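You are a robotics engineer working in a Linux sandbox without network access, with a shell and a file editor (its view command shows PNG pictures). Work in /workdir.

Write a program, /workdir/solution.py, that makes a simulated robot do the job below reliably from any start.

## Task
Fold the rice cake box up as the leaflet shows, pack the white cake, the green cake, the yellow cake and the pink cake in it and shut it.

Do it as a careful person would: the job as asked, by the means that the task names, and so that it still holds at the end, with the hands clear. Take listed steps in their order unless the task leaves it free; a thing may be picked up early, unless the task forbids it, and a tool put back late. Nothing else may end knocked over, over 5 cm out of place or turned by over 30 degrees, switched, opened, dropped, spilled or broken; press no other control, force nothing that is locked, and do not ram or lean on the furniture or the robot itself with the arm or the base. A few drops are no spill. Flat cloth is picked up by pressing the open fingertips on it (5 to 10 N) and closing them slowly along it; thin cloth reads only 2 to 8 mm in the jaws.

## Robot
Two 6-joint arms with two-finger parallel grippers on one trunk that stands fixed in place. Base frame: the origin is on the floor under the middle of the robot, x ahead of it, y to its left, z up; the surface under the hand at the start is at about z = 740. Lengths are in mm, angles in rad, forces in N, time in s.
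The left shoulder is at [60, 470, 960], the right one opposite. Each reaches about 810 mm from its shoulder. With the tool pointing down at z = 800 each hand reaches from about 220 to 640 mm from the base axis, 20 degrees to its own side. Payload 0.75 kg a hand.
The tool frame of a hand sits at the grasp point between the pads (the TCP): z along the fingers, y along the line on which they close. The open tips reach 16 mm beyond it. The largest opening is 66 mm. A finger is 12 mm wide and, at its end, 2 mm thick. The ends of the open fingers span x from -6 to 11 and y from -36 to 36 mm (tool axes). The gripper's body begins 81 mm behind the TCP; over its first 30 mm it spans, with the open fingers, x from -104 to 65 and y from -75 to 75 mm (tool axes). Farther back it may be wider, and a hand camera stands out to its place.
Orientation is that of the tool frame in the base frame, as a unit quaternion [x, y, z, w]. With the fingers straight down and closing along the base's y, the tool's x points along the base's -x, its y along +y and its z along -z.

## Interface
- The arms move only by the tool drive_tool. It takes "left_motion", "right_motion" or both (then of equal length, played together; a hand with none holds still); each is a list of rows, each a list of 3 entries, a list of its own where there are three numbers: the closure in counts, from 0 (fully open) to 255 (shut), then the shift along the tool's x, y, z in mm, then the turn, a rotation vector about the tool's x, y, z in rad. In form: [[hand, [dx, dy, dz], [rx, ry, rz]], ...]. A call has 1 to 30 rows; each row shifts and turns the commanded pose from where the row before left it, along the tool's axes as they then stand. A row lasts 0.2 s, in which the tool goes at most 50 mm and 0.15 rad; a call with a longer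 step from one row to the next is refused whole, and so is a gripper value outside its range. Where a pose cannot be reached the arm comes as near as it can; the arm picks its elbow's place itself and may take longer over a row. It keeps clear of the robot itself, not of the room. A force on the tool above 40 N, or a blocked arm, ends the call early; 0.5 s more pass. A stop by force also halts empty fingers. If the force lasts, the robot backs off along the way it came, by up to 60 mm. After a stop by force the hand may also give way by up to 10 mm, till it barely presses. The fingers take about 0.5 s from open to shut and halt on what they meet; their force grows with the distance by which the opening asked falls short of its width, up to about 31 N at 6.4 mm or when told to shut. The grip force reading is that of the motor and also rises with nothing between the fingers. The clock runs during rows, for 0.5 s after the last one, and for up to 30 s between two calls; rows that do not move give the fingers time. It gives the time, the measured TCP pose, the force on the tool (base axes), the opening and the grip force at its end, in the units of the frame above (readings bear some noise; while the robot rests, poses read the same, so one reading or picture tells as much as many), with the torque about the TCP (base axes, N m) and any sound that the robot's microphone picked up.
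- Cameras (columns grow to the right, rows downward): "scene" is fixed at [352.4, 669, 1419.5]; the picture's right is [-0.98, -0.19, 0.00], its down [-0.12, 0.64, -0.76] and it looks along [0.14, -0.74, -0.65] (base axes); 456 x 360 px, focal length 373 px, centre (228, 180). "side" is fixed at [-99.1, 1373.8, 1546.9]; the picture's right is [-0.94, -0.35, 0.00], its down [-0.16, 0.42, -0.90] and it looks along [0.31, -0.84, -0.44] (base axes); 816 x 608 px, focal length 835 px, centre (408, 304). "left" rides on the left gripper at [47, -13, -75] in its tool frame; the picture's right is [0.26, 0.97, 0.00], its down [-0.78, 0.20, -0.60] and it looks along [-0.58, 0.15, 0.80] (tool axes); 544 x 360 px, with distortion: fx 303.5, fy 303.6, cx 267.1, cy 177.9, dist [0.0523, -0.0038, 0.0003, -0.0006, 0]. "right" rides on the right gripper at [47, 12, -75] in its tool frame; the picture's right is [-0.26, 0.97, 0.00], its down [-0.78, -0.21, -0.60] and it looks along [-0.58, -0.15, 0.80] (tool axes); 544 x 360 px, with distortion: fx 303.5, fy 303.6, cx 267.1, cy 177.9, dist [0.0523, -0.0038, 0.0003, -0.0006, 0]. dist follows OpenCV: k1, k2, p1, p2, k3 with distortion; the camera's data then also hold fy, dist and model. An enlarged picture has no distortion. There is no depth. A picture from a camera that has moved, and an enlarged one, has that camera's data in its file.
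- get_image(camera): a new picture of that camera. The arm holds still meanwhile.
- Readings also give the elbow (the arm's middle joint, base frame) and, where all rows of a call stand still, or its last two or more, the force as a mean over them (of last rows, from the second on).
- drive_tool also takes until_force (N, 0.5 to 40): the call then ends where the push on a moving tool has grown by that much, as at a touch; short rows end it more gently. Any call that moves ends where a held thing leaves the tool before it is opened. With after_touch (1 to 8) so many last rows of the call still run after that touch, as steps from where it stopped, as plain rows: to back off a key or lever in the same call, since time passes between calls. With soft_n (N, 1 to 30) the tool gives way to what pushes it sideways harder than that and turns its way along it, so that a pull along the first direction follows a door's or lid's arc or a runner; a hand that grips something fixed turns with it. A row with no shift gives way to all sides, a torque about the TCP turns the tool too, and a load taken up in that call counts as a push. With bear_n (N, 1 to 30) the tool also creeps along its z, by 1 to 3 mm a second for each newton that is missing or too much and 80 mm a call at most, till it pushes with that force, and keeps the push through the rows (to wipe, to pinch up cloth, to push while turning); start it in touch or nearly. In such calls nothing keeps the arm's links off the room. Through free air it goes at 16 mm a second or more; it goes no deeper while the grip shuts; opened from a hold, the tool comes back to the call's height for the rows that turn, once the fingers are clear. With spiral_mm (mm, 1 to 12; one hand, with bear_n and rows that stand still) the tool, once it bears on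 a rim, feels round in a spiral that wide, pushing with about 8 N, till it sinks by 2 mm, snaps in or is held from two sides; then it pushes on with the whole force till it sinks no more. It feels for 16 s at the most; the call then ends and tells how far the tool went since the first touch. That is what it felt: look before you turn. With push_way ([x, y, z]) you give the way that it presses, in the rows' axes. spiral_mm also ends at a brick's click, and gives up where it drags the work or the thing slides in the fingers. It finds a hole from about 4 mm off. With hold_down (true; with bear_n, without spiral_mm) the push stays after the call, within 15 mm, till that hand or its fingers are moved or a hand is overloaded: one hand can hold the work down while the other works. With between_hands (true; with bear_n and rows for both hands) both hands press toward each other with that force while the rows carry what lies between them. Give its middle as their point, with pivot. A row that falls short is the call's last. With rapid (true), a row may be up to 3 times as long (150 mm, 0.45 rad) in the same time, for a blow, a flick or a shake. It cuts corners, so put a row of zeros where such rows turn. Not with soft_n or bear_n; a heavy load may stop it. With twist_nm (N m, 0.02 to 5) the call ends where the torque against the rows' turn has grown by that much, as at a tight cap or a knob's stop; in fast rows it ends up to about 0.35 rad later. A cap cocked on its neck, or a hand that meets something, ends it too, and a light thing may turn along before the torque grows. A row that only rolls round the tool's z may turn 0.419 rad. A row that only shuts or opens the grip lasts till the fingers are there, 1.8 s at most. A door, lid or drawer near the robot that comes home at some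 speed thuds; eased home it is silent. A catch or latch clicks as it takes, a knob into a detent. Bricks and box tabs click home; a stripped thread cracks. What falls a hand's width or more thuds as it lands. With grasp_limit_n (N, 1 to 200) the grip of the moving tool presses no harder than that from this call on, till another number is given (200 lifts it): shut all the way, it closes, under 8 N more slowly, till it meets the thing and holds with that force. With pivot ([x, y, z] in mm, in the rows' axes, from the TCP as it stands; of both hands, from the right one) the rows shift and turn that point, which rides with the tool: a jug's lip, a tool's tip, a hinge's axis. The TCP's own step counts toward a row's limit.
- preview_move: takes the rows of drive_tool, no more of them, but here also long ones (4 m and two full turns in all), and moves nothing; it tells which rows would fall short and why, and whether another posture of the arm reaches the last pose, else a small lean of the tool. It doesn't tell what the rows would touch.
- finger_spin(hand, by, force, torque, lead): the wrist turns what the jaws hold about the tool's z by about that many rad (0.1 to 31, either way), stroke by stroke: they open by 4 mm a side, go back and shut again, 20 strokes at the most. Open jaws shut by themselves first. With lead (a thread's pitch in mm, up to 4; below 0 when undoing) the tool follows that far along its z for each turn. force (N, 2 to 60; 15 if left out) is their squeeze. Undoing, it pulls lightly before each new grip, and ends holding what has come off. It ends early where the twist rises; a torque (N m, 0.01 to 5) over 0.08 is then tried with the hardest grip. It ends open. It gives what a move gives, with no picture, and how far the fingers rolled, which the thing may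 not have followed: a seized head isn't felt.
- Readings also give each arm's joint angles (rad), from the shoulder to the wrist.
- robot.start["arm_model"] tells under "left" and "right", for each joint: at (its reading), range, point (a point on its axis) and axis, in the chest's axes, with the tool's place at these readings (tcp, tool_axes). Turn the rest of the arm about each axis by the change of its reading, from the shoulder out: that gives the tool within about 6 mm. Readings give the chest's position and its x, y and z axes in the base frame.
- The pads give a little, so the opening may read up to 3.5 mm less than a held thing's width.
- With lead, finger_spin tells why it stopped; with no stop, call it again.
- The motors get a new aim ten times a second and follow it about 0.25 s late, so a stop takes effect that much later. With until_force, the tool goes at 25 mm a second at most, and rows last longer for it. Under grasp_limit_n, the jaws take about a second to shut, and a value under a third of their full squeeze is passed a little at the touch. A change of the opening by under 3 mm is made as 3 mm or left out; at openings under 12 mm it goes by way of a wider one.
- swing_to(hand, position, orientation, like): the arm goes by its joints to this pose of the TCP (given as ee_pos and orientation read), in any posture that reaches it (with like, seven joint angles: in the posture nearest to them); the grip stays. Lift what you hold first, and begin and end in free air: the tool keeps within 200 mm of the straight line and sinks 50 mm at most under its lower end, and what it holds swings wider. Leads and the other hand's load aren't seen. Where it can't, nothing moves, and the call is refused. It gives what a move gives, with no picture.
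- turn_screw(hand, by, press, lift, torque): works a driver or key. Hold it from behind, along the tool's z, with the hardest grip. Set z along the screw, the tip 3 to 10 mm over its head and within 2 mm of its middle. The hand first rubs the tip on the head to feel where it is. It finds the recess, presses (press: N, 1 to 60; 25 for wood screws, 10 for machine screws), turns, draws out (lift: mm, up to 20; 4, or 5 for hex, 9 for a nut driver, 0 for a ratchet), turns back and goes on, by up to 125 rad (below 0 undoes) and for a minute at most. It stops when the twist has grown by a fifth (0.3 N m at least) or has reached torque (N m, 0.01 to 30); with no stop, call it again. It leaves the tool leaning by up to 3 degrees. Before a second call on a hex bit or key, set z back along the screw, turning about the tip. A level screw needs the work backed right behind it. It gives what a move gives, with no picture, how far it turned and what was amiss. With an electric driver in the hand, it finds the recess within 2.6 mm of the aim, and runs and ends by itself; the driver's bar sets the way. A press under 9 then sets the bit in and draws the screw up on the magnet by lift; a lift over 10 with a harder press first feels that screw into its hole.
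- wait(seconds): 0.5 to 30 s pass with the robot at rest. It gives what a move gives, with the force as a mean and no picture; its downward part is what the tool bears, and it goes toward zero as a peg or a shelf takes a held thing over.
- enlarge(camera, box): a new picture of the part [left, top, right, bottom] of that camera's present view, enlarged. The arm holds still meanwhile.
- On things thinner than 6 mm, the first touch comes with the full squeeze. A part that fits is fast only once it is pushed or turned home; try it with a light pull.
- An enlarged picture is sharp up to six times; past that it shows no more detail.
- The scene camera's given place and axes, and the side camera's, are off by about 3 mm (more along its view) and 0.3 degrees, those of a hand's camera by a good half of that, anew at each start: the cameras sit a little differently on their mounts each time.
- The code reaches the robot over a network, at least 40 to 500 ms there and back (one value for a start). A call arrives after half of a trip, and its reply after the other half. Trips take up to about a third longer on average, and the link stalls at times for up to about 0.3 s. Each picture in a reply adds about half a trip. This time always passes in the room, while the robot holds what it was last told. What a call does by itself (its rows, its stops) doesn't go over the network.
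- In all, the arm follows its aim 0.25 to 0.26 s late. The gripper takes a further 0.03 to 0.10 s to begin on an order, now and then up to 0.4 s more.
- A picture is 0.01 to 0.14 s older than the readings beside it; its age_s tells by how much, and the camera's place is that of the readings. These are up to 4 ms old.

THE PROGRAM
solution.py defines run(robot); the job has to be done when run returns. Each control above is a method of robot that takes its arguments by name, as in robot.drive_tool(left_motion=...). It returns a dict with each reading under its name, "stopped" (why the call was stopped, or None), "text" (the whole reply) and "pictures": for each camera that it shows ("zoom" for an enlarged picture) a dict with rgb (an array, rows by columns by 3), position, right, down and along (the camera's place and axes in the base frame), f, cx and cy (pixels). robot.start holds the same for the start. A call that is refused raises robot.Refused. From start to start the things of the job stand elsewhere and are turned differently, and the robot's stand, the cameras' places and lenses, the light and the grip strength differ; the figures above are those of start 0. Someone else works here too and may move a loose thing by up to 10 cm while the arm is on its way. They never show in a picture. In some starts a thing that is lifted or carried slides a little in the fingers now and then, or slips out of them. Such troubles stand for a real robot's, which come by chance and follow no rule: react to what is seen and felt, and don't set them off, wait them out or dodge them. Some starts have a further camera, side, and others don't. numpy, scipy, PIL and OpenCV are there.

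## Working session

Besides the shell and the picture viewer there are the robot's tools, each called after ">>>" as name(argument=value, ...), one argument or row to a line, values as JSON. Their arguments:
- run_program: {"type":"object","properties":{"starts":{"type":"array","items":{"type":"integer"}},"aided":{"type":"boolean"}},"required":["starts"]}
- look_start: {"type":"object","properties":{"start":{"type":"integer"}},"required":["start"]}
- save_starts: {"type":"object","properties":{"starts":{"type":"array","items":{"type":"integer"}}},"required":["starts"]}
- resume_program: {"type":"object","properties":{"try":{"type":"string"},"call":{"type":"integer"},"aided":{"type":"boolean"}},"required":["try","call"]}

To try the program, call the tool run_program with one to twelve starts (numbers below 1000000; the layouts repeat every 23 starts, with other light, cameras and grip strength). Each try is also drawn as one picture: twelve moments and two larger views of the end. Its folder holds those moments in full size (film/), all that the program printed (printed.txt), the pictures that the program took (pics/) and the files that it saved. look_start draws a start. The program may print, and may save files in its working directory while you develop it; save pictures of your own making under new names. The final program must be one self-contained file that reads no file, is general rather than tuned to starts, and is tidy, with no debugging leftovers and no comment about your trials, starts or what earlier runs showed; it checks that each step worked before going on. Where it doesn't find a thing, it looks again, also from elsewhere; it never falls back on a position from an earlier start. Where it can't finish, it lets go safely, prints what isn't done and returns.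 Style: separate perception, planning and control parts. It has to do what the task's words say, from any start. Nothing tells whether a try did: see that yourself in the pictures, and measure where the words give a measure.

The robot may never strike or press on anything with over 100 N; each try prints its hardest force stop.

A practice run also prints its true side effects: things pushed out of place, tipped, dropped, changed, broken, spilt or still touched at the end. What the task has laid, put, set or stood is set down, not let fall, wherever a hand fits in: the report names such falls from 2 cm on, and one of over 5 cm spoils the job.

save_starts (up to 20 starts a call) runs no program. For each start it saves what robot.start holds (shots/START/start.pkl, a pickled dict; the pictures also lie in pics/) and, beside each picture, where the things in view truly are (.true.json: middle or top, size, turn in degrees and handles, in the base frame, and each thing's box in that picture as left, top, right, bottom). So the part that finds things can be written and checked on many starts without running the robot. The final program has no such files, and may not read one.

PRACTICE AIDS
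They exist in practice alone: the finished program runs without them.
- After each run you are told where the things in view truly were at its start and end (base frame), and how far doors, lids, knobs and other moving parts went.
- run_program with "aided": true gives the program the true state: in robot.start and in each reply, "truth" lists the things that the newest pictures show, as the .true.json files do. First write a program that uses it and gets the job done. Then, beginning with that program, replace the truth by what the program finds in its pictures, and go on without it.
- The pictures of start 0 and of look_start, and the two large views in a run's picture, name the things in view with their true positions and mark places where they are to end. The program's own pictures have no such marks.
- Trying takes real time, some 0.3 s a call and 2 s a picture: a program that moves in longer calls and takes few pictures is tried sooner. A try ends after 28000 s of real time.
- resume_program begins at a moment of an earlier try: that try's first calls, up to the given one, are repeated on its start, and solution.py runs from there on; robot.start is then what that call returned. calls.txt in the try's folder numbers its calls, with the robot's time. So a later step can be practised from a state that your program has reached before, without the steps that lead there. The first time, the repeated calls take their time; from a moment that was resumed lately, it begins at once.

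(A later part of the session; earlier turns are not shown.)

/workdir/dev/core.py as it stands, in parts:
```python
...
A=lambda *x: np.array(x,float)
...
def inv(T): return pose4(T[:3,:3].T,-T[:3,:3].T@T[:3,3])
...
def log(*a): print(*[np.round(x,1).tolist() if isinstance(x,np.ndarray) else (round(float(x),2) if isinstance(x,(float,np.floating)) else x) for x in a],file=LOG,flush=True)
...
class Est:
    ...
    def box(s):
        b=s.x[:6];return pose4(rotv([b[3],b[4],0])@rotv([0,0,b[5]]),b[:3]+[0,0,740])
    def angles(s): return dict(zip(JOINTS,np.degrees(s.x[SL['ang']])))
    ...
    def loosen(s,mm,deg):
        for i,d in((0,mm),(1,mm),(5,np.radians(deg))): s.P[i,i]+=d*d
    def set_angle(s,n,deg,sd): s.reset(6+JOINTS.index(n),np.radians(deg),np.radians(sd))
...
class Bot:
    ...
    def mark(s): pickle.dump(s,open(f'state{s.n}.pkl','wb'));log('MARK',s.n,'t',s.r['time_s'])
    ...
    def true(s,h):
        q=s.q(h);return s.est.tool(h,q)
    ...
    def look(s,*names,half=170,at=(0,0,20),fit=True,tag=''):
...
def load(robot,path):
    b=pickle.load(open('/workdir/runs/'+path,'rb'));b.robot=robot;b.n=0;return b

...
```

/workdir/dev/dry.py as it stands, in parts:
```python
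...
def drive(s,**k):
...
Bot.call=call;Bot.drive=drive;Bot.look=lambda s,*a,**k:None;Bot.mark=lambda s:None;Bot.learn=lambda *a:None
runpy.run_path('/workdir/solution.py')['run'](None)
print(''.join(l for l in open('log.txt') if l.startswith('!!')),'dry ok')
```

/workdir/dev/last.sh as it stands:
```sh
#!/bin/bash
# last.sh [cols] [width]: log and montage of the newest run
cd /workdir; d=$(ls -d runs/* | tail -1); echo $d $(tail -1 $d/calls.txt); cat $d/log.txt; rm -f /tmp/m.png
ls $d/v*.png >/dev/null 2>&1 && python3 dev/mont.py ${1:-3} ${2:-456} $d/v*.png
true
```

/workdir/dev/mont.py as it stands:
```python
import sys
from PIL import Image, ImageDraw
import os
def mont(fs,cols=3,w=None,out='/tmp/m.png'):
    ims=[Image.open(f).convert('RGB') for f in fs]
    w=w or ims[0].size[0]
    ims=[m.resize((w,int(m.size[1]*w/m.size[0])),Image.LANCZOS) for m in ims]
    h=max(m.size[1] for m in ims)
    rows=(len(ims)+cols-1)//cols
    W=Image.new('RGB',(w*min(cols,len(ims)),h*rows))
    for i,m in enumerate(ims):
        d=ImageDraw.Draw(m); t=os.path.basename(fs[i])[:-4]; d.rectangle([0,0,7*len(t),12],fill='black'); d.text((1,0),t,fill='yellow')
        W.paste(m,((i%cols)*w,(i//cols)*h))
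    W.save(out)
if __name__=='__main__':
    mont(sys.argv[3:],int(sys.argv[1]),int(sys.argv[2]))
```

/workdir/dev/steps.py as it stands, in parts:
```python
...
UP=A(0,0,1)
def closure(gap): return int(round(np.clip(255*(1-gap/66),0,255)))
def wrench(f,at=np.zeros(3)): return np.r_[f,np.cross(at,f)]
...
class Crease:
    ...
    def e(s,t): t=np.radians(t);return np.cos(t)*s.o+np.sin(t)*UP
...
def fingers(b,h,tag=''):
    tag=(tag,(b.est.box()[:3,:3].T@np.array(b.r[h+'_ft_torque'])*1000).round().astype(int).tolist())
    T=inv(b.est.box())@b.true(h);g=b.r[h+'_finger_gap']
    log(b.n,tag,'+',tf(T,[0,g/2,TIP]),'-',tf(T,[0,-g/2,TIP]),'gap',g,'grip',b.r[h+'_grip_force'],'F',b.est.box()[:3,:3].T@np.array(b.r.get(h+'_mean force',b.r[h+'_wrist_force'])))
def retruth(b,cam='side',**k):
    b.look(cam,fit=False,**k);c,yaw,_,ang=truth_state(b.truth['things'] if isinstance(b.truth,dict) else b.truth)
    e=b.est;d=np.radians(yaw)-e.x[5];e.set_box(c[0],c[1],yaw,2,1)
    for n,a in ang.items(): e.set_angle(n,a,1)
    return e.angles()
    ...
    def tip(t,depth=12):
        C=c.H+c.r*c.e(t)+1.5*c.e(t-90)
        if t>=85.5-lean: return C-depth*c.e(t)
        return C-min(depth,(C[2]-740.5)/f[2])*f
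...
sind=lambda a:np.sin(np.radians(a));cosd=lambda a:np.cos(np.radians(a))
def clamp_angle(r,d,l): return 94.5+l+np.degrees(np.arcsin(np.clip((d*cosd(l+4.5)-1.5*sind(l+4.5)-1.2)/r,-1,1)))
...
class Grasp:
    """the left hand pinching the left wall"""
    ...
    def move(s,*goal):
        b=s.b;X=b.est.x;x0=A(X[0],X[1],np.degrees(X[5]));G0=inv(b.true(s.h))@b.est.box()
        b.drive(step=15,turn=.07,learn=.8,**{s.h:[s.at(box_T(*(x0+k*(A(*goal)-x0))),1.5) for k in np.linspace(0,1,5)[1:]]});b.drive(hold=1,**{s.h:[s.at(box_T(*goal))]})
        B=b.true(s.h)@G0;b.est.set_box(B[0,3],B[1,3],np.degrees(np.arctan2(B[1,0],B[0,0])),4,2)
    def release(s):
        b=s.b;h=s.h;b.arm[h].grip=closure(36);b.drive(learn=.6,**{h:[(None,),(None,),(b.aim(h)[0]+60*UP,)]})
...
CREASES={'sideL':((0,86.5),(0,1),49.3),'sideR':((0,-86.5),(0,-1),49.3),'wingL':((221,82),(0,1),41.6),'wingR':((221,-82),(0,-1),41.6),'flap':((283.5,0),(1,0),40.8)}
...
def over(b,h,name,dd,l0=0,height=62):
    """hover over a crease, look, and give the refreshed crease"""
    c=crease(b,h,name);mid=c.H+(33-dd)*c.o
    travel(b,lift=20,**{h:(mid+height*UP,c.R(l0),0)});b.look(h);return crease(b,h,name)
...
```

```bash
cd /workdir; cat >> dev/steps.py <<'E'
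def seat(b,h,name,d,N=20,l0=-3.1,k0=.4):
    c=over(b,h,name,d,l0);a=c.H-d*c.o+1.5*UP;mid=a+33*c.e(l0)
    b.drive(learn=.8,**{h:[(mid+max(12,c.r*sind(b.est.angles()[name])+8)*UP,c.R(l0))]});b.drive(learn=.8,**{h:[(mid+8*UP,)]})
    b.drive(step=4,fstep=5,**{h:[(mid,),(mid,None,None,wrench(-N*UP,-13*c.o))]})
    pose=lambda l,gap,g=255,n=N,k=k0:(a+gap/2*c.e(l),c.R(l),g,wrench(-n*UP,-k*gap/2*c.e(l)))
    return c,pose
def lift_off(b,h,c):
    p,R=b.tip(h),b.true(h)[:3,:3];g=b.arm[h].grip=closure(b.r[h+'_finger_gap']+4)
    b.drive(fstep=8,turn=.149,**{h:[(p+3*UP,R,g,0),(p+12*UP,R,0),(p+60*UP+5*c.o,c.R(5),0)]})
E
cat > solution.py <<'E'
import sys; sys.path.insert(0,'/workdir/dev')
from steps import *
def run(robot):
    b=load(robot,'038_start1/state112.pkl');e=b.est;h='left'
    see=lambda:retruth(b,'scene',half=260,at=(100,0,0))
    G=Grasp(b,u=35);G.move(345,172,45);G.release();see()
    c,pose=seat(b,h,'wingR',18);fingers(b,h,'seated');gap=lambda:b.r[h+'_finger_gap']
    b.arm[h].grip=255
    for S,l,n in((8,-3.1,5),(8,-3.1,10),(13,-3.1,8),(13,5,5),(13,-3.1,5),(13,10,5),(13,-3.1,5)):
        b.drive(hold=n,grasp_limit_n=S,**{h:[pose(l,min(gap(),59),k=.4 if l<0 else 1)]});fingers(b,h,f'S={S} l={l}')
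        b.look('scene',at=tf(inv(e.box()),c.H),half=60,fit=False)
        if gap()<40: break
    lift_off(b,h,c);see()
E
python3 dev/dry.py
```

```text
 dry ok
```

>>> resume_program(
  try="038_start1",
  call=387,
  aided=true,
)

```text
start 1: the program ran to its end; ended at 670 s after 24 calls; force stops 0; side effects: shorts basket was pushed out of place; picture: runs/043_start1/film.png
truly, at the start (base frame, mm): rice cake box middle [379.0, 185.0, 741.0], turned -81.0 degrees; white cake middle [490.0, -224.0, 767.0], turned 96.0 degrees; rice cake box inside top [380.0, 185.0, 743.0], turned -81.0 degrees; green cake middle [477.0, -129.0, 767.0], turned 104.0 degrees; yellow cake middle [395.0, -237.0, 767.0], turned 92.0 degrees; pink cake middle [381.0, -142.0, 767.0], turned 100.0 degrees; cake board middle [436.0, -183.0, 746.0], turned 98.0 degrees; rice cake box right front ear middle [290.0, 59.0, 741.0], turned to -0.0 degrees (shut 90.0, open 0.0); rice cake box wall top middle [246.0, 164.0, 741.0], turned to -0.0 degrees (shut 90.0, open 0.0); rice cake box front wall middle [274.0, 169.0, 741.0], turned to -0.0 degrees (shut 90.0, open 0.0); rice cake box inner wall middle [219.0, 160.0, 741.0], turned to -0.0 degrees (shut 90.0, open 0.0); rice cake box right side middle [396.0, 75.0, 741.0], turned to 0.0 degrees (shut 90.0, open 0.0); rice cake box left front ear middle [255.0, 278.0, 741.0], turned to -0.0 degrees (shut 90.0, open 0.0); rice cake box left side middle [362.0, 295.0, 741.0], turned to 0.0 degrees (shut 90.0, open 0.0); rice cake box right back ear middle [500.0, 92.0, 741.0], turned to 0.0 degrees (shut 90.0, open 0.0); rice cake box back wall middle [484.0, 202.0, 741.0], turned to -0.0 degrees (shut 90.0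, open 0.0)
truly, at the end (base frame, mm): rice cake box middle [344.0, 176.0, 742.0], turned -44.0 degrees; white cake middle [490.0, -224.0, 767.0], turned 96.0 degrees; rice cake box inside top [345.0, 177.0, 743.0], turned -44.0 degrees; green cake middle [477.0, -129.0, 767.0], turned 104.0 degrees; yellow cake middle [395.0, -237.0, 767.0], turned 92.0 degrees; pink cake middle [381.0, -142.0, 767.0], turned 100.0 degrees; rice cake box right lid wing middle [563.0, 258.0, 744.0], turned to 6.4 degrees (shut 90.0, open 0.0); rice cake box lid middle [488.0, 325.0, 741.0], turned to 0.0 degrees (shut 90.0, open 0.0); rice cake box right back ear middle [445.0, 194.0, 767.0], turned to 79.8 degrees (shut 90.0, open 0.0); rice cake box lid flap middle [555.0, 395.0, 742.0], turned to 0.4 degrees (shut 90.0, open 0.0); rice cake box back wall middle [418.0, 252.0, 742.0], turned to -0.0 degrees (shut 90.0, open 0.0); rice cake box left lid wing middle [431.0, 384.0, 760.0], turned to 90.9 degrees (shut 90.0, open 0.0); rice cake box right side middle [407.0, 115.0, 766.0], turned to 88.7 degrees (shut 90.0, open 0.0); rice cake box left back ear middle [358.0, 275.0, 766.0], turned to 83.1 degrees (shut 90.0, open 0.0); cake board middle [436.0, -183.0, 746.0], turned 98.0 degrees; rice cake box wall top middle [290.0, 119.0, 791.0], turned to 79.2 degrees (shut 90.0, open 0.0)
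truly, parts that move: rice cake box right front ear turns from 90 (shut) to 0 (open) degrees: -0 at the start, -0 to -0 on the way, -0 at the end; rice cake box wall top turns from 90 (shut) to 0 (open) degrees: -0 at the start, -0 to 79.2 on the way, 79.2 at the end; rice cake box front wall turns from 90 (shut) to 0 (open) degrees: -0 at the start, -0 to 89.5 on the way, 89.5 at the end; rice cake box inner wall turns from 90 (shut) to 0 (open) degrees: -0 at the start, -0 to 99.8 on the way, 99.8 at the end; rice cake box right side turns from 90 (shut) to 0 (open) degrees: 0 at the start, 0 to 88.7 on the way, 88.7 at the end; rice cake box left front ear turns from 90 (shut) to 0 (open) degrees: -0 at the start, -0 to -0 on the way, -0 at the end; rice cake box left side turns from 90 (shut) to 0 (open) degrees: 0 at the start, 0 to 90.5 on the way, 90.5 at the end; rice cake box right back ear turns from 90 (shut) to 0 (open) degrees: 0 at the start, 0 to 79.8 on the way, 79.8 at the end
```

```bash
cd /workdir; dev/last.sh 4 440
```

```text
runs/043_start1 411 669.8 s enlarge
5 ('pinched', [114, 43, -70]) + [36.7, 87.5, 25.1] - [36.7, 85.6, 25.1] gap 1.9 grip 32.7 F [-1.5, -5.5, -4.6]
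9  TRUE [353.0, 172.0, 742.0] 45.0 0 front=90 top=79 inner=100 sideL=90 sideR=89 bearL=83 bearR=80 wingL=91
11  ('left',) {'n': 48, 'inl': 46, 'of': 57, 'chi': 0.7} box [353.9, 172.3, 44.9] TRUE [353.0, 172.0, 742.0] 45.0 0 sideL=90(90) sideR=89(89) bearL=83(83) bearR=80(80) wingL=91(91) wingR=4(4)
14 ('seated', [-693, -199, -190]) + [222.5, -64.3, 3.1] - [223.2, -128.5, -0.5] gap 64.3 grip 0.0 F [-4.7, 14.7, 23.4]
15 ('S=8 l=-3.1', [142, -127, -40]) + [222.7, -69.7, 3.3] - [223.3, -123.9, 1.0] gap 54.2 grip 8.6 F [1.3, -1.3, 12.6]
16  TRUE [354.0, 172.0, 742.0] 45.0 0 sideL=90 sideR=89 bearL=83 bearR=80 wingL=91 wingR=4
17 ('S=8 l=-3.1', [410, 1, -20]) + [222.5, -69.4, 3.0] - [223.0, -123.3, 0.7] gap 54.0 grip 8.9 F [5.2, -10.5, 11.2]
18  TRUE [354.0, 172.0, 742.0] 45.0 0 sideL=90 sideR=89 bearL=83 bearR=80 wingL=91 wingR=5
19 ('S=13 l=-3.1', [269, -70, -70]) + [222.2, -71.3, 2.5] - [222.7, -122.0, 0.7] gap 50.8 grip 12.2 F [3.4, -7.0, 11.2]
20  TRUE [353.0, 172.0, 742.0] 45.0 0 sideL=90 sideR=89 bearL=83 bearR=80 wingL=91 wingR=6
21 ('S=13 l=5', [269, -14, -130]) + [219.5, -74.6, 3.0] - [219.9, -114.3, 7.0] gap 39.9 grip 7.4 F [3.7, -8.5, 9.4]
22  TRUE [347.0, 174.0, 742.0] 46.0 0 sideL=90 sideR=89 bearL=83 bearR=80 wingL=91 wingR=13
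24  TRUE [344.0, 176.0, 742.0] 46.0 0 top=79 sideR=89 bearL=83 bearR=80 wingL=91 wingR=6
```

```bash
cd /workdir; cat > solution.py <<'E'
import sys; sys.path.insert(0,'/workdir/dev')
from steps import *
def run(robot):
    b=load(robot,'038_start1/state112.pkl');e=b.est;h='left'
    see=lambda:retruth(b,'scene',half=260,at=(100,0,0))
    G=Grasp(b,u=35);G.move(345,172,45);G.release();see()
    for name in('wingR','flap'):
        d=18;c,pose=seat(b,h,name,d,N=22);fingers(b,h,'seated');gap=lambda:b.r[h+'_finger_gap']
        b.arm[h].grip=255;model=lambda l:c.r*np.sqrt(1-((3+d*sind(l))/c.r)**2)+d*cosd(l)-2
        for S,l in((4,-3.1),(5,2),(5,6),(5,10),(5,15),(5,22),(5,30)):
            b.drive(hold=4 if l<0 else 0,grasp_limit_n=S,**{h:[pose(l,model(l),k=.4 if l<0 else 1)]});fingers(b,h,f'l={l} model {model(l):.0f}')
            b.look('scene' if name=='wingR' else 'side',at=tf(inv(e.box()),c.H+25*c.o),half=45,fit=False)
            if gap()<35: break
        lift_off(b,h,c);see()
E
python3 dev/dry.py
```

```text
 dry ok
```

>>> resume_program(
  try="038_start1",
  call=387,
  aided=true,
)

```text
start 1: the program ran to its end; ended at 692 s after 45 calls; force stops 0; side effects: shorts basket was pushed out of place; picture: runs/044_start1/film.png
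truly, at the start (base frame, mm): rice cake box middle [379.0, 185.0, 741.0], turned -81.0 degrees; white cake middle [490.0, -224.0, 767.0], turned 96.0 degrees; rice cake box inside top [380.0, 185.0, 743.0], turned -81.0 degrees; green cake middle [477.0, -129.0, 767.0], turned 104.0 degrees; yellow cake middle [395.0, -237.0, 767.0], turned 92.0 degrees; pink cake middle [381.0, -142.0, 767.0], turned 100.0 degrees; cake board middle [436.0, -183.0, 746.0], turned 98.0 degrees; rice cake box right front ear middle [290.0, 59.0, 741.0], turned to -0.0 degrees (shut 90.0, open 0.0); rice cake box wall top middle [246.0, 164.0, 741.0], turned to -0.0 degrees (shut 90.0, open 0.0); rice cake box front wall middle [274.0, 169.0, 741.0], turned to -0.0 degrees (shut 90.0, open 0.0); rice cake box inner wall middle [219.0, 160.0, 741.0], turned to -0.0 degrees (shut 90.0, open 0.0); rice cake box right side middle [396.0, 75.0, 741.0], turned to 0.0 degrees (shut 90.0, open 0.0); rice cake box left front ear middle [255.0, 278.0, 741.0], turned to -0.0 degrees (shut 90.0, open 0.0); rice cake box left side middle [362.0, 295.0, 741.0], turned to 0.0 degrees (shut 90.0, open 0.0); rice cake box right back ear middle [500.0, 92.0, 741.0], turned to 0.0 degrees (shut 90.0, open 0.0); rice cake box back wall middle [484.0, 202.0, 741.0], turned to -0.0 degrees (shut 90.0, open 0.0)
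truly, at the end (base frame, mm): rice cake box middle [343.0, 167.0, 742.0], turned -45.0 degrees; white cake middle [490.0, -224.0, 767.0], turned 96.0 degrees; rice cake box inside top [344.0, 169.0, 743.0], turned -45.0 degrees; green cake middle [477.0, -129.0, 767.0], turned 104.0 degrees; yellow cake middle [395.0, -237.0, 767.0], turned 92.0 degrees; pink cake middle [381.0, -142.0, 767.0], turned 100.0 degrees; rice cake box lid flap middle [557.0, 383.0, 742.0], turned to 1.0 degrees (shut 90.0, open 0.0); rice cake box lid middle [489.0, 315.0, 741.0], turned to 0.1 degrees (shut 90.0, open 0.0); rice cake box left lid wing middle [433.0, 374.0, 760.0], turned to 90.9 degrees (shut 90.0, open 0.0); rice cake box right lid wing middle [563.0, 246.0, 744.0], turned to 8.1 degrees (shut 90.0, open 0.0); rice cake box back wall middle [418.0, 243.0, 742.0], turned to -0.1 degrees (shut 90.0, open 0.0); rice cake box right back ear middle [444.0, 184.0, 767.0], turned to 79.6 degrees (shut 90.0, open 0.0); rice cake box left back ear middle [359.0, 267.0, 766.0], turned to 83.0 degrees (shut 90.0, open 0.0); blue shorts middle [543.0, 600.0, 777.0], its own corners (two of the hem, then the upper outer ends) [[535.0, 555.0, 745.0], [670.0, 575.0, 745.0], [656.0, 678.0, 750.0], [506.0, 692.0, 746.0]], the middle of its top edge [618.0, 625.0, 745.0], 18% lying open; washing basket middle [568.0, 611.0, 780.0], turned 3.0 degrees; cake board middle [436.0, -183.0, 746.0], turned 98.0 degrees
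truly, parts that move: rice cake box right front ear turns from 90 (shut) to 0 (open) degrees: -0 at the start, -0 to -0 on the way, -0 at the end; rice cake box wall top turns from 90 (shut) to 0 (open) degrees: -0 at the start, -0 to 79.2 on the way, 79.2 at the end; rice cake box front wall turns from 90 (shut) to 0 (open) degrees: -0 at the start, -0 to 89.5 on the way, 89.5 at the end; rice cake box inner wall turns from 90 (shut) to 0 (open) degrees: -0 at the start, -0 to 99.8 on the way, 99.8 at the end; rice cake box right side turns from 90 (shut) to 0 (open) degrees: 0 at the start, 0 to 88.7 on the way, 88.7 at the end; rice cake box left front ear turns from 90 (shut) to 0 (open) degrees: -0 at the start, -0 to -0 on the way, -0 at the end; rice cake box left side turns from 90 (shut) to 0 (open) degrees: 0 at the start, 0 to 90.5 on the way, 90.4 at the end; rice cake box right back ear turns from 90 (shut) to 0 (open) degrees: 0 at the start, 0 to 79.8 on the way, 79.6 at the end
```

```bash
cd /workdir; dev/last.sh 4 440 | sed 's/sideL=[^ ]* //; s/sideR=[^ ]* //; s/bear[LR]=[^ ]* //g; s/front=[^ ]* //; s/top=[^ ]* //; s/inner=[^ ]* //'
```

```text
runs/044_start1 432 692.2 s enlarge
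5 ('pinched', [-4, 67, -60]) + [36.0, 88.4, 25.2] - [36.0, 86.5, 25.2] gap 1.9 grip 32.7 F [-1.3, -4.5, -5.2]
9  TRUE [353.0, 172.0, 742.0] 45.0 0 wingL=91
11  ('left',) {'n': 49, 'inl': 49, 'of': 57, 'chi': 0.6} box [353.7, 172.3, 45.1] TRUE [353.0, 172.0, 742.0] 45.0 0 wingL=91(91) wingR=4(4)
14 ('seated', [-736, -224, -150]) + [222.9, -67.0, 2.8] - [224.1, -131.2, -0.0] gap 64.3 grip 0.0 F [-0.1, 6.3, 25.1]
15 ('l=-3.1 model 58', [559, 62, -80]) + [222.3, -67.9, 2.4] - [223.0, -124.0, 0.0] gap 56.1 grip 3.1 F [4.5, -7.0, 14.6]
16  TRUE [354.0, 172.0, 742.0] 45.0 0 wingL=91 wingR=4
17 ('l=2 model 57', [643, 5, 50]) + [222.3, -68.2, 2.7] - [222.9, -123.5, 5.4] gap 55.4 grip 6.8 F [5.1, -6.7, 13.5]
18  TRUE [354.0, 172.0, 742.0] 45.0 0 wingL=91 wingR=12
19 ('l=6 model 57', [629, -23, 200]) + [221.8, -68.9, 2.9] - [222.4, -123.6, 9.0] gap 55.0 grip 5.9 F [4.2, -5.9, 13.4]
20  TRUE [354.0, 172.0, 742.0] 45.0 0 wingL=91 wingR=16
21 ('l=10 model 57', [573, -37, 120]) + [222.2, -68.1, 3.2] - [222.6, -122.1, 12.6] gap 54.8 grip 4.6 F [4.8, -8.5, 12.4]
22  TRUE [354.0, 172.0, 742.0] 45.0 0 wingL=91 wingR=21
23 ('l=15 model 56', [467, -72, 70]) + [221.9, -67.1, 2.9] - [221.2, -119.8, 16.4] gap 54.4 grip 2.7 F [5.3, -9.8, 11.3]
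24  TRUE [353.0, 173.0, 742.0] 45.0 0 wingL=91 wingR=26
25 ('l=22 model 55', [233, -8, 20]) + [220.3, -68.1, 2.7] - [219.0, -104.4, 15.9] gap 38.6 grip 0.1 F [1.7, -1.6, 13.4]
26  TRUE [352.0, 173.0, 742.0] 45.0 0 wingL=91 wingR=8
27 ('l=30 model 53', [-99, -113, 10]) + [218.7, -78.9, 3.7] - [218.7, -78.9, 3.7] gap 0.0 grip 19.9 F [1.0, 0.4, 6.0]
28  TRUE [355.0, 169.0, 742.0] 43.0 0 wingL=91 wingR=8
30  TRUE [351.0, 172.0, 742.0] 45.0 0 flap=1 wingL=91 wingR=8
32  ('left',) {'n': 45, 'inl': 45, 'of': 45, 'chi': 1.1} box [352.1, 171.4, 44.4] TRUE [351.0, 172.0, 742.0] 45.0 0 flap=1(1) wingL=91(91) wingR=8(8)
35 ('seated', [-28, 615, 140]) + [331.5, -0.8, 0.1] - [265.6, 0.4, 2.7] gap 65.9 grip 0.1 F [-4.4, 3.5, 27.5]
36 ('l=-3.1 model 57', [30, 531, 10]) + [323.1, -1.2, 0.6] - [265.0, -0.2, 2.8] gap 58.2 grip 4.3 F [5.0, -8.8, 18.9]
37  TRUE [351.0, 173.0, 742.0] 45.0 0 flap=1 wingL=91 wingR=8
38 ('l=2 model 57', [-28, 615, 80]) + [323.3, -1.0, 6.2] - [265.3, -0.0, 3.1] gap 58.0 grip 3.9 F [4.1, -8.5, 17.7]
39  TRUE [351.0, 173.0, 742.0] 45.0 0 flap=9 wingL=91 wingR=8
40 ('l=6 model 56', [-47, 396, 20]) + [301.2, 0.4, 5.7] - [265.9, 1.0, 2.2] gap 35.5 grip 0.7 F [-1.9, -3.2, 21.6]
41  TRUE [352.0, 173.0, 742.0] 45.0 0 flap=1 wingL=91 wingR=8
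42 ('l=10 model 56', [82, 241, -110]) + [284.5, -0.0, 5.3] - [268.7, 0.2, 2.9] gap 16.0 grip 1.3 F [-2.9, -3.2, 19.8]
43  TRUE [354.0, 175.0, 742.0] 45.0 0 flap=1 wingL=91 wingR=8
45  TRUE [343.0, 167.0, 742.0] 45.0 0 flap=1 wingL=91 wingR=8
```

```bash
cd /workdir
cat > solution.py <<'E'
import sys; sys.path.insert(0,'/workdir/dev')
from steps import *
def run(robot):
    b=load(robot,'038_start1/state112.pkl');e=b.est;h='left'
    see=lambda:retruth(b,'scene',half=260,at=(100,0,0))
    G=Grasp(b,u=35);G.move(345,172,45);G.release();see()
    for name in('flap','wingR'):
        d=13;c,pose=seat(b,h,name,d,N=24);fingers(b,h,'seated');gap=lambda:b.r[h+'_finger_gap']
        b.arm[h].grip=255;model=lambda l:c.r*np.sqrt(1-((3+d*sind(l))/c.r)**2)+d*cosd(l)-2
        b.drive(hold=5,grasp_limit_n=6,**{h:[pose(-3.1,model(-3))]});fingers(b,h,'shut');g0=gap()
        for i,l in enumerate((1,5,10,15,20,26,32)):
            if name=='flap': b.drive(grasp_limit_n=7+.5*(i%2),**{h:[(None,),pose(l,model(l),k=1)]})
            else:
                g=b.arm[h].grip=closure(g0-6-3.2*i);b.drive(grasp_limit_n=7,**{h:[(None,),pose(l,model(l),g,k=1)]})
            fingers(b,h,f'l={l} model {model(l):.0f}')
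            if gap()<35: break
        b.look('scene' if name=='wingR' else 'side',at=tf(inv(e.box()),c.H+25*c.o),half=45,fit=False)
        lift_off(b,h,c);see()
E
python3 dev/dry.py
cat > dev/l.sh <<'E'
#!/bin/bash
/workdir/dev/last.sh ${1:-4} ${2:-440} | sed -E "s/(${3:-sideL|sideR|bear[LR]|front|top|inner})=[^ ]* ?//g"
E
chmod +x dev/l.sh
```

```text
 dry ok
```

>>> resume_program(
  try="038_start1",
  call=387,
  aided=true,
)

```text
start 1: the program ran to its end; ended at 726 s after 37 calls; force stops 0; side effects: shorts basket was pushed out of place; picture: runs/045_start1/film.png
truly, at the start (base frame, mm): rice cake box middle [379.0, 185.0, 741.0], turned -81.0 degrees; white cake middle [490.0, -224.0, 767.0], turned 96.0 degrees; rice cake box inside top [380.0, 185.0, 743.0], turned -81.0 degrees; green cake middle [477.0, -129.0, 767.0], turned 104.0 degrees; yellow cake middle [395.0, -237.0, 767.0], turned 92.0 degrees; pink cake middle [381.0, -142.0, 767.0], turned 100.0 degrees; cake board middle [436.0, -183.0, 746.0], turned 98.0 degrees; rice cake box right front ear middle [290.0, 59.0, 741.0], turned to -0.0 degrees (shut 90.0, open 0.0); rice cake box wall top middle [246.0, 164.0, 741.0], turned to -0.0 degrees (shut 90.0, open 0.0); rice cake box front wall middle [274.0, 169.0, 741.0], turned to -0.0 degrees (shut 90.0, open 0.0); rice cake box inner wall middle [219.0, 160.0, 741.0], turned to -0.0 degrees (shut 90.0, open 0.0); rice cake box right side middle [396.0, 75.0, 741.0], turned to 0.0 degrees (shut 90.0, open 0.0); rice cake box left front ear middle [255.0, 278.0, 741.0], turned to -0.0 degrees (shut 90.0, open 0.0); rice cake box left side middle [362.0, 295.0, 741.0], turned to 0.0 degrees (shut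 90.0, open 0.0); rice cake box right back ear middle [500.0, 92.0, 741.0], turned to 0.0 degrees (shut 90.0, open 0.0); rice cake box back wall middle [484.0, 202.0, 741.0], turned to -0.0 degrees (shut 90.0, open 0.0)
truly, at the end (base frame, mm): rice cake box middle [347.0, 179.0, 742.0], turned -46.0 degrees; white cake middle [490.0, -224.0, 767.0], turned 96.0 degrees; rice cake box inside top [349.0, 180.0, 743.0], turned -46.0 degrees; green cake middle [477.0, -129.0, 767.0], turned 104.0 degrees; yellow cake middle [395.0, -237.0, 767.0], turned 92.0 degrees; pink cake middle [381.0, -142.0, 767.0], turned 100.0 degrees; rice cake box right lid wing middle [568.0, 254.0, 748.0], turned to 20.2 degrees (shut 90.0, open 0.0); rice cake box lid middle [496.0, 323.0, 741.0], turned to 0.5 degrees (shut 90.0, open 0.0); rice cake box lid flap middle [566.0, 390.0, 742.0], turned to 0.6 degrees (shut 90.0, open 0.0); rice cake box right back ear middle [449.0, 194.0, 767.0], turned to 79.7 degrees (shut 90.0, open 0.0); rice cake box back wall middle [424.0, 253.0, 742.0], turned to -0.6 degrees (shut 90.0, open 0.0); rice cake box left lid wing middle [442.0, 384.0, 760.0], turned to 90.9 degrees (shut 90.0, open 0.0); rice cake box left back ear middle [365.0, 278.0, 766.0], turned to 83.1 degrees (shut 90.0, open 0.0); rice cake box right side middle [408.0, 117.0, 766.0], turned to 88.7 degrees (shut 90.0, open 0.0); cake board middle [436.0, -183.0, 746.0], turned 98.0 degrees; rice cake box left side middle [287.0, 241.0, 766.0], turned to 90.5 degrees (shut 90.0, open 0.0)
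truly, parts that move: rice cake box right front ear turns from 90 (shut) to 0 (open) degrees: -0 at the start, -0 to -0 on the way, -0 at the end; rice cake box wall top turns from 90 (shut) to 0 (open) degrees: -0 at the start, -0 to 79.2 on the way, 79.2 at the end; rice cake box front wall turns from 90 (shut) to 0 (open) degrees: -0 at the start, -0 to 89.5 on the way, 89.5 at the end; rice cake box inner wall turns from 90 (shut) to 0 (open) degrees: -0 at the start, -0 to 99.8 on the way, 99.8 at the end; rice cake box right side turns from 90 (shut) to 0 (open) degrees: 0 at the start, 0 to 88.7 on the way, 88.7 at the end; rice cake box left front ear turns from 90 (shut) to 0 (open) degrees: -0 at the start, -0 to -0 on the way, -0 at the end; rice cake box left side turns from 90 (shut) to 0 (open) degrees: 0 at the start, 0 to 90.5 on the way, 90.5 at the end; rice cake box right back ear turns from 90 (shut) to 0 (open) degrees: 0 at the start, 0 to 79.8 on the way, 79.7 at the end
```

```bash
cd /workdir; dev/l.sh
```

```text
runs/045_start1 424 725.8 s enlarge
5 ('pinched', [-20, 115, -60]) + [35.2, 88.1, 25.7] - [35.2, 86.2, 25.7] gap 1.9 grip 32.7 F [-1.7, -4.4, -4.9]
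9  TRUE [352.0, 174.0, 742.0] 45.0 0 wingL=91
11  ('left',) {'n': 47, 'inl': 47, 'of': 47, 'chi': 0.9} box [353.0, 173.4, 44.9] TRUE [352.0, 174.0, 742.0] 45.0 0 wingL=91(91) wingR=4(4)
14 ('seated', [112, 552, 30]) + [334.0, 0.9, 0.5] - [268.9, 1.9, 3.0] gap 65.1 grip 0.0 F [-5.2, 5.5, 29.2]
15 ('shut', [62, 615, -130]) + [323.6, 1.9, 0.4] - [269.7, 2.8, 2.2] gap 54.0 grip 12.9 F [2.2, -2.5, 18.5]
16 ('l=1 model 52', [105, 672, -50]) + [323.8, 1.4, 5.0] - [269.9, 2.3, 3.1] gap 54.0 grip 6.2 F [1.4, -1.4, 19.0]
17 ('l=5 model 52', [91, 644, -330]) + [323.3, 1.6, 8.5] - [269.8, 2.3, 3.3] gap 53.8 grip 5.8 F [2.5, -2.1, 17.0]
18 ('l=10 model 51', [70, 368, -130]) + [304.7, 2.2, 8.6] - [271.2, 2.0, 3.1] gap 34.0 grip 0.2 F [-1.6, 1.9, 18.1]
19  TRUE [355.0, 176.0, 741.0] 45.0 0 wingL=91 wingR=4
21  TRUE [351.0, 171.0, 742.0] 45.0 0 wingL=91 wingR=4
23  ('left',) {'n': 46, 'inl': 46, 'of': 54, 'chi': 0.6} box [351.8, 171.2, 44.9] TRUE [351.0, 171.0, 742.0] 45.0 0 wingL=91(91) wingR=4(4)
26 ('seated', [-551, -71, -180]) + [219.2, -68.8, 4.1] - [219.4, -132.3, 0.6] gap 63.6 grip 0.0 F [-2.8, 8.9, 32.8]
27 ('shut', [566, 29, 90]) + [218.6, -72.9, 2.2] - [218.5, -124.6, 0.3] gap 51.7 grip 5.7 F [2.1, -9.1, 18.3]
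28 ('l=1 model 52', [587, -35, -100]) + [218.7, -73.2, 2.3] - [218.7, -124.6, 3.6] gap 51.4 grip 5.0 F [2.8, -7.4, 18.8]
29 ('l=5 model 52', [587, -35, 230]) + [218.7, -73.2, 2.6] - [218.7, -124.1, 7.5] gap 51.2 grip 4.0 F [2.3, -8.7, 16.8]
30 ('l=10 model 52', [481, 29, 210]) + [218.6, -72.8, 3.0] - [218.2, -122.6, 11.6] gap 50.6 grip 5.8 F [2.5, -11.9, 15.6]
31 ('l=15 model 52', [438, 114, 150]) + [218.4, -71.1, 3.5] - [217.4, -119.7, 15.8] gap 50.2 grip 6.8 F [2.4, -12.3, 14.2]
32 ('l=20 model 51', [467, 128, 250]) + [219.2, -69.4, 3.3] - [217.5, -116.6, 19.1] gap 49.8 grip 4.2 F [1.6, -10.2, 16.7]
33 ('l=26 model 50', [417, 78, 120]) + [218.4, -69.8, 3.5] - [215.8, -114.1, 24.0] gap 48.9 grip 4.4 F [1.7, -11.0, 17.5]
34 ('l=32 model 49', [389, 121, 60]) + [219.6, -69.5, 3.7] - [216.4, -110.4, 28.4] gap 47.9 grip 6.1 F [1.6, -7.2, 20.1]
35  TRUE [348.0, 177.0, 742.0] 44.0 0 wingL=91 wingR=45
37  TRUE [347.0, 179.0, 742.0] 44.0 0 wingL=91 wingR=20
```

```bash
cd /workdir
cat >> dev/steps.py <<'E'
def rest_of(t): return max(0,.62*(t-17))
def bend(b,h,name,target,L=35):
    """one stroke: a finger anchors beside the crease, the other raises the panel"""
    r=CREASES[name][2];t0=b.est.angles()[name];flat=t0<8
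    d=min(13,59-r) if flat else min(r+2,61-r*cosd(t0));l0=-3.1 if t0<12 else 0
    c=over(b,h,name,d,l0,max(62,r*sind(t0)+28));t0=b.est.angles()[name]
    if not flat: d=min(r+2,61-r*cosd(t0))
    a=c.H-d*c.o+1.5*UP;mid=a+33*c.e(l0);out=c.o*np.clip(d-10,0,10);top=max(r*sind(t0),4);gap=lambda:b.r[h+'_finger_gap']
    pose=lambda l,g,grip,n,k=1:(a+g/2*c.e(l),c.R(l),grip,wrench(-n*UP,-k*g/2*c.e(l)))
    b.drive(learn=.8,**{h:[(mid+out+(top+10)*UP,c.R(l0))]});b.drive(learn=.8,step=15,**{h:[(mid+out+max(top-12,8)*UP,),(mid+8*UP,)]})
    N=23 if t0<45 else 16;k=.4 if l0<0 else 1
    b.drive(step=4,fstep=5,**{h:[(mid,),pose(l0,66,0,N,k)]});fingers(b,h,f'{name} {t0:.0f} seated d={d:.0f}')
    L=next((l for l in range(24,L) if clamp_angle(r,d,l)>=target+6),L)
    t1=min(target,clamp_angle(r,d,L));ge=(d*sind(t1)+1.5*cosd(t1)+1.5)/sind(t1-L)
    span=d+r*cosd(t0);l=l0;ask=span-7
    b.arm[h].grip=closure(ask);b.drive(hold=4,grasp_limit_n=7,**{h:[pose(l,span-1,closure(ask),N,k)]});g0=gap();trace=[(round(l),g0,b.r[h+'_grip_force'])];peak=t0
    s=r*sind(t0)-3-span*sind(l0)
    for i in range(16):
        g=gap();loose=g-ask<2.5
        if t0<12 and loose: break
        if l>=L and (t0<12 or not loose or ask<=ge): break
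        peak=l+np.degrees(np.arcsin(min(1,(s+d*sind(l)+1.5)/r)))
        l=min(L,l+(5 if l<8 and t0<12 else 7));ask=max(ge-1,min(ask-3.2,g-8))
        N+=np.clip(22-b.r[h+'_wrist_force'][2],-8,0)
        b.arm[h].grip=closure(ask);res=b.drive(turn=.149,fstep=9,grasp_limit_n=7 if g>g0-14 else 12,**{h:[(None,),pose(l,ask if loose else g-1,closure(ask),N)]})
        trace.append((round(l),gap(),b.r[h+'_grip_force'],round(b.r[h+'_wrist_force'][2])))
        if res['stopped'] and 'held thing' not in res['stopped']: break
    g=gap();log(trace);fingers(b,h,f'ge={ge:.0f}')
    if t0>=12 and g<g0-12:
        x,z=g*cosd(l)-d,1.5+g*sind(l);tip=np.degrees(np.arctan2(z,x)+np.arcsin(min(1,1.5/np.hypot(x,z))))
        peak=min(tip,t1) if tip>94.5+l else l+4.5+np.degrees(np.arccos(np.clip((g-d*cosd(l))/r,-1,1)))
    b.look('scene',at=tf(inv(b.est.box()),c.H),half=110,fit=False)
    W=[pose(l*(1-k),g+(66-g)*k,closure(g+(66-g)*k),6) for k in np.linspace(0,1,7)[1:]]
    b.drive(turn=.149,fstep=12,grasp_limit_n=200,**{h:W+[(mid+5*UP+2*c.o,c.R(0),0,0),(mid+out+(r+20)*UP,)]})
    b.est.set_angle(name,max(t0,rest_of(peak)),8);b.est.loosen(5,2);b.look(h,'scene',half=260,at=(80,0,0),tag=f'peak {peak:.0f}')
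    return b.est.angles()[name]
E
cat > solution.py <<'E'
import sys; sys.path.insert(0,'/workdir/dev')
from steps import *
def run(robot):
    b=load(robot,'016_start1/state24.pkl');e=b.est;h='left'
    def stand(name,want,target):
        for i in range(5):
            if bend(b,h,name,target)>want: return True
    b.drive(right=[(A(330,-230,960),)])
    if not stand('sideL',82,160): return
    G=Grasp(b,u=0,upright=e.angles()['sideL']);G.move(305,230,22);G.release();b.look(h,'scene',half=260,at=(80,0,0))
    b.mark()
    stand('flap',70,150)
    stand('wingR',89,168)
E
sed -i 's/^runpy.run_path/_sa=Est.set_angle\nEst.set_angle=lambda s,n,v,sd:_sa(s,n,max(v,s.angles()[n]+30) if sd==8 else v,sd)\nrunpy.run_path/' dev/dry.py; python3 dev/dry.py; cat runs/026_start1/log.txt | head -3
```

```text
 dry ok
1  TRUE [384.0, 166.0, 742.0] 11.0 0 sideL=70 sideR=1
4 holding r tip [-1.8, -36.8, 5.9] err [-1.8, 3.2, 0.0] F [-0.4, -0.3, 13.9] gap 65.7 q [62, 62, 51, 0, 35, 0]
6  l tip [0.7, 68.6, 31.6] err [0.7, 4.6, 0.6] F [-5.3, 7.2, 3.3] gap 0.0 q [27, 21, 122, 37, 29, 14]
```

>>> resume_program(
  try="016_start1",
  call=24,
  aided=true,
)

```text
start 1: the program ran to its end; ended at 257 s after 80 calls; force stops 1, the hardest at 40 N; side effects: cake box left side is still touched; picture: runs/046_start1/film.png
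truly, at the start (base frame, mm): rice cake box middle [379.0, 185.0, 741.0], turned -81.0 degrees; white cake middle [490.0, -224.0, 767.0], turned 96.0 degrees; rice cake box inside top [380.0, 185.0, 743.0], turned -81.0 degrees; green cake middle [477.0, -129.0, 767.0], turned 104.0 degrees; yellow cake middle [395.0, -237.0, 767.0], turned 92.0 degrees; pink cake middle [381.0, -142.0, 767.0], turned 100.0 degrees; cake board middle [436.0, -183.0, 746.0], turned 98.0 degrees; rice cake box right front ear middle [290.0, 59.0, 741.0], turned to -0.0 degrees (shut 90.0, open 0.0); rice cake box wall top middle [246.0, 164.0, 741.0], turned to -0.0 degrees (shut 90.0, open 0.0); rice cake box front wall middle [274.0, 169.0, 741.0], turned to -0.0 degrees (shut 90.0, open 0.0); rice cake box inner wall middle [219.0, 160.0, 741.0], turned to -0.0 degrees (shut 90.0, open 0.0); rice cake box right side middle [396.0, 75.0, 741.0], turned to 0.0 degrees (shut 90.0, open 0.0); rice cake box left front ear middle [255.0, 278.0, 741.0], turned to -0.0 degrees (shut 90.0, open 0.0); rice cake box left side middle [362.0, 295.0, 741.0], turned to 0.0 degrees (shut 90.0, open 0.0); rice cake box right back ear middle [500.0, 92.0, 741.0], turned to 0.0 degrees (shut 90.0, open 0.0); rice cake box back wall middle [484.0, 202.0, 741.0], turned to -0.0 degrees (shut 90.0, open 0.0)
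truly, at the end (base frame, mm): rice cake box middle [380.0, 157.0, 741.0], turned -79.0 degrees; white cake middle [490.0, -224.0, 767.0], turned 96.0 degrees; rice cake box inside top [382.0, 157.0, 743.0], turned -79.0 degrees; green cake middle [477.0, -129.0, 767.0], turned 104.0 degrees; yellow cake middle [395.0, -237.0, 767.0], turned 92.0 degrees; pink cake middle [381.0, -142.0, 767.0], turned 100.0 degrees; rice cake box left side middle [365.0, 240.0, 766.0], turned to 95.7 degrees (shut 90.0, open 0.0); rice cake box left back ear middle [469.0, 259.0, 766.0], turned to 0.1 degrees (shut 90.0, open 0.0); rice cake box left front ear middle [259.0, 220.0, 766.0], turned to 0.2 degrees (shut 90.0, open 0.0); rice cake box back wall middle [485.0, 177.0, 742.0], turned to 0.0 degrees (shut 90.0, open 0.0); rice cake box front wall middle [276.0, 137.0, 742.0], turned to 0.0 degrees (shut 90.0, open 0.0); rice cake box wall top middle [249.0, 132.0, 742.0], turned to -0.0 degrees (shut 90.0, open 0.0); rice cake box inner wall middle [222.0, 127.0, 742.0], turned to -0.0 degrees (shut 90.0, open 0.0); rice cake box right side middle [401.0, 48.0, 742.0], turned to 0.2 degrees (shut 90.0, open 0.0); rice cake box right back ear middle [505.0, 68.0, 742.0], turned to 0.4 degrees (shut 90.0, open 0.0); rice cake box left lid wing middle [569.0, 295.0, 742.0], turned to 0.3 degrees (shut 90.0, open 0.0)
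truly, parts that move: rice cake box right front ear turns from 90 (shut) to 0 (open) degrees: -0 at the start, -0 to 0.3 on the way, 0.2 at the end; rice cake box wall top turns from 90 (shut) to 0 (open) degrees: -0 at the start, -0 to -0 on the way, -0 at the end; rice cake box front wall turns from 90 (shut) to 0 (open) degrees: -0 at the start, -0 to 0.3 on the way, 0 at the end; rice cake box inner wall turns from 90 (shut) to 0 (open) degrees: -0 at the start, -0 to -0 on the way, -0 at the end; rice cake box right side turns from 90 (shut) to 0 (open) degrees: 0 at the start, 0 to 0.2 on the way, 0.2 at the end; rice cake box left front ear turns from 90 (shut) to 0 (open) degrees: -0 at the start, -12.8 to 0.2 on the way, 0.2 at the end; rice cake box left side turns from 90 (shut) to 0 (open) degrees: 0 at the start, 0 to 140.8 on the way, 95.7 at the end; rice cake box right back ear turns from 90 (shut) to 0 (open) degrees: 0 at the start, 0 to 0.4 on the way, 0.4 at the end
```

```bash
cd /workdir; dev/l.sh 4 440 xx
```

```text
runs/046_start1 104 256.8 s enlarge
3  ('left',) {'n': 102, 'inl': 101, 'of': 123, 'chi': 0.3} box [379.9, 185.0, 8.7] TRUE [379.0, 185.0, 741.0] 9.0 0 
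6 ('sideL 0 seated d=10', [-30, -127, 250]) + [-1.0, 143.5, 0.2] - [-2.0, 78.1, 3.0] gap 65.5 grip 0.0 F [-0.2, 0.4, 23.3]
[(-3, 56.9, 9.3), (2, 56.7, 8.7, 26), (7, 56.5, 7.7, 23), (12, 56.3, 5.8, 22), (19, 42.0, 0.1, 15), (26, 33.2, 0.1, 22)]
12 ('ge=7', [-240, 17, -140]) + [-2.3, 109.7, 17.7] - [-1.0, 79.5, 3.8] gap 33.2 grip 0.1 F [-4.1, 8.6, 21.9]
13  TRUE [379.0, 186.0, 741.0] 9.0 0 sideL=3
16 peak 25 ('left', 'scene') {'n': 286, 'inl': 274, 'of': 359, 'chi': 1.6} box [379.5, 180.9, 8.1] TRUE [379.0, 181.0, 741.0] 8.0 0 sideL=3(3)
18  ('left',) {'n': 100, 'inl': 99, 'of': 111, 'chi': 0.8} box [379.5, 181.0, 8.1] TRUE [379.0, 181.0, 741.0] 8.0 0 sideL=3(3)
21 ('sideL 3 seated d=10', [691, 175, 170]) + [0.4, 143.0, -0.5] - [-0.8, 78.0, 2.4] gap 65.1 grip 0.0 F [2.8, -5.4, 24.0]
[(-3, 56.7, 4.8), (2, 56.3, 12.3, 24), (7, 56.1, 6.1, 21), (12, 55.6, 4.9, 24), (19, 55.0, 5.2, 24), (26, 54.4, 6.3, 22), (33, 53.5, 5.6, 22), (35, 53.3, 4.3, 24)]
29 ('ge=7', [-444, 215, -410]) + [-0.1, 121.8, 33.0] - [1.1, 77.5, 3.5] gap 53.3 grip 4.3 F [-2.8, 10.1, 23.6]
30  TRUE [381.0, 180.0, 741.0] 9.0 0 sideL=44
33 peak 44 ('left', 'scene') {'n': 281, 'inl': 266, 'of': 360, 'chi': 1.2} box [381.2, 179.3, 8.6] TRUE [380.0, 179.0, 742.0] 9.0 0 sideL=21(21)
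35  ('left',) {'n': 100, 'inl': 98, 'of': 104, 'chi': 0.2} box [381.2, 179.3, 8.6] TRUE [380.0, 179.0, 742.0] 9.0 0 sideL=21(21)
38 ('sideL 21 seated d=15', [-710, -14, 170]) + [4.5, 134.9, 3.1] - [4.3, 70.2, 2.9] gap 64.7 grip 1.2 F [1.1, -2.5, 18.9]
[(0, 61.3, 8.6), (7, 60.3, 5.0, 26), (14, 58.8, 6.3, 23), (21, 56.9, 6.9, 26), (28, 54.8, 6.0, 22), (35, 52.5, 3.8, 25)]
44 ('ge=10', [-391, 292, -340]) + [3.0, 114.7, 32.5] - [4.5, 70.6, 4.1] gap 52.5 grip 3.8 F [0.2, 8.9, 24.9]
45  TRUE [380.0, 179.0, 741.0] 9.0 0 sideL=67
48 peak 56 ('left', 'scene') {'n': 274, 'inl': 264, 'of': 354, 'chi': 1.0} box [378.4, 179.5, 8.8] TRUE [377.0, 180.0, 742.0] 9.0 0 sideL=29(28)
50  ('left',) {'n': 92, 'inl': 90, 'of': 93, 'chi': 0.8} box [378.5, 179.5, 8.8] TRUE [377.0, 180.0, 742.0] 9.0 0 sideL=29(28)
53 ('sideL 28 seated d=18', [-708, 130, 170]) + [3.0, 132.7, 2.7] - [2.0, 66.8, 2.3] gap 65.9 grip 0.0 F [1.7, -2.5, 20.0]
[(0, 61.9, 4.0), (7, 58.0, 6.5, 20), (14, 52.9, 5.5, 21), (21, 46.6, 0.0, 28), (28, 38.9, 0.0, 27), (35, 30.4, 0.0, 22), (35, 21.0, 0.1, 22), (35, 13.9, 2.9, 23), (35, 12.4, 5.4, 24)]
62 ('ge=11', [64, -111, -230]) + [1.0, 80.2, 10.3] - [1.4, 69.9, 3.4] gap 12.4 grip 5.4 F [-2.8, 11.3, 24.1]
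63  TRUE [377.0, 180.0, 741.0] 9.0 0 sideL=135 fearL=-1 bearL=-1
66 peak 138 ('left', 'scene') {'n': 252, 'inl': 242, 'of': 330, 'chi': 1.2} box [375.8, 176.1, 8.4] TRUE [375.0, 176.0, 741.0] 9.0 0 sideL=72(72) fearL=-1(0) bearL=-1(0)
68  ('left',) {'n': 93, 'inl': 90, 'of': 98, 'chi': 0.6} box [375.9, 176.1, 8.5] TRUE [375.0, 176.0, 741.0] 9.0 0 sideL=72(72) fearL=-1(0) bearL=-1(0)
71 ('sideL 72 seated d=46', [-683, -40, 160]) + [2.0, 105.3, 3.5] - [1.7, 39.4, 3.3] gap 65.9 grip 0.0 F [-1.5, 0.0, 18.3]
[(0, 53.8, 1.8), (7, 46.6, 3.3, 24), (14, 39.9, 4.7, 24), (21, 35.3, 5.8, 22), (24, 32.5, 9.4, 21)]
76 ('ge=23', [-172, 66, -290]) + [0.9, 73.0, 15.9] - [1.6, 43.1, 3.1] gap 32.5 grip 9.4 F [-1.3, 7.5, 21.0]
77  TRUE [375.0, 178.0, 741.0] 9.0 0 sideL=141 fearL=-13 bearL=-13
STOP 78 stopped in row 2 (left hand): the force on the tool passed its limit at 40 N (the readings are from after the stop); the commanded pose is now the measured one
80 peak 142 ('left', 'scene') {'n': 172, 'inl': 158, 'of': 264, 'chi': 3.3} box [380.2, 160.7, 10.0] TRUE [380.0, 159.0, 741.0] 10.0 0 sideL=98(78)
```

```bash
cd /workdir; python3 dev/mont.py 2 816 runs/044_start1/v037_side.png runs/044_start1/v039_side.png runs/044_start1/v018_scene.png runs/044_start1/v024_scene.png
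```

```text
(no output)
```

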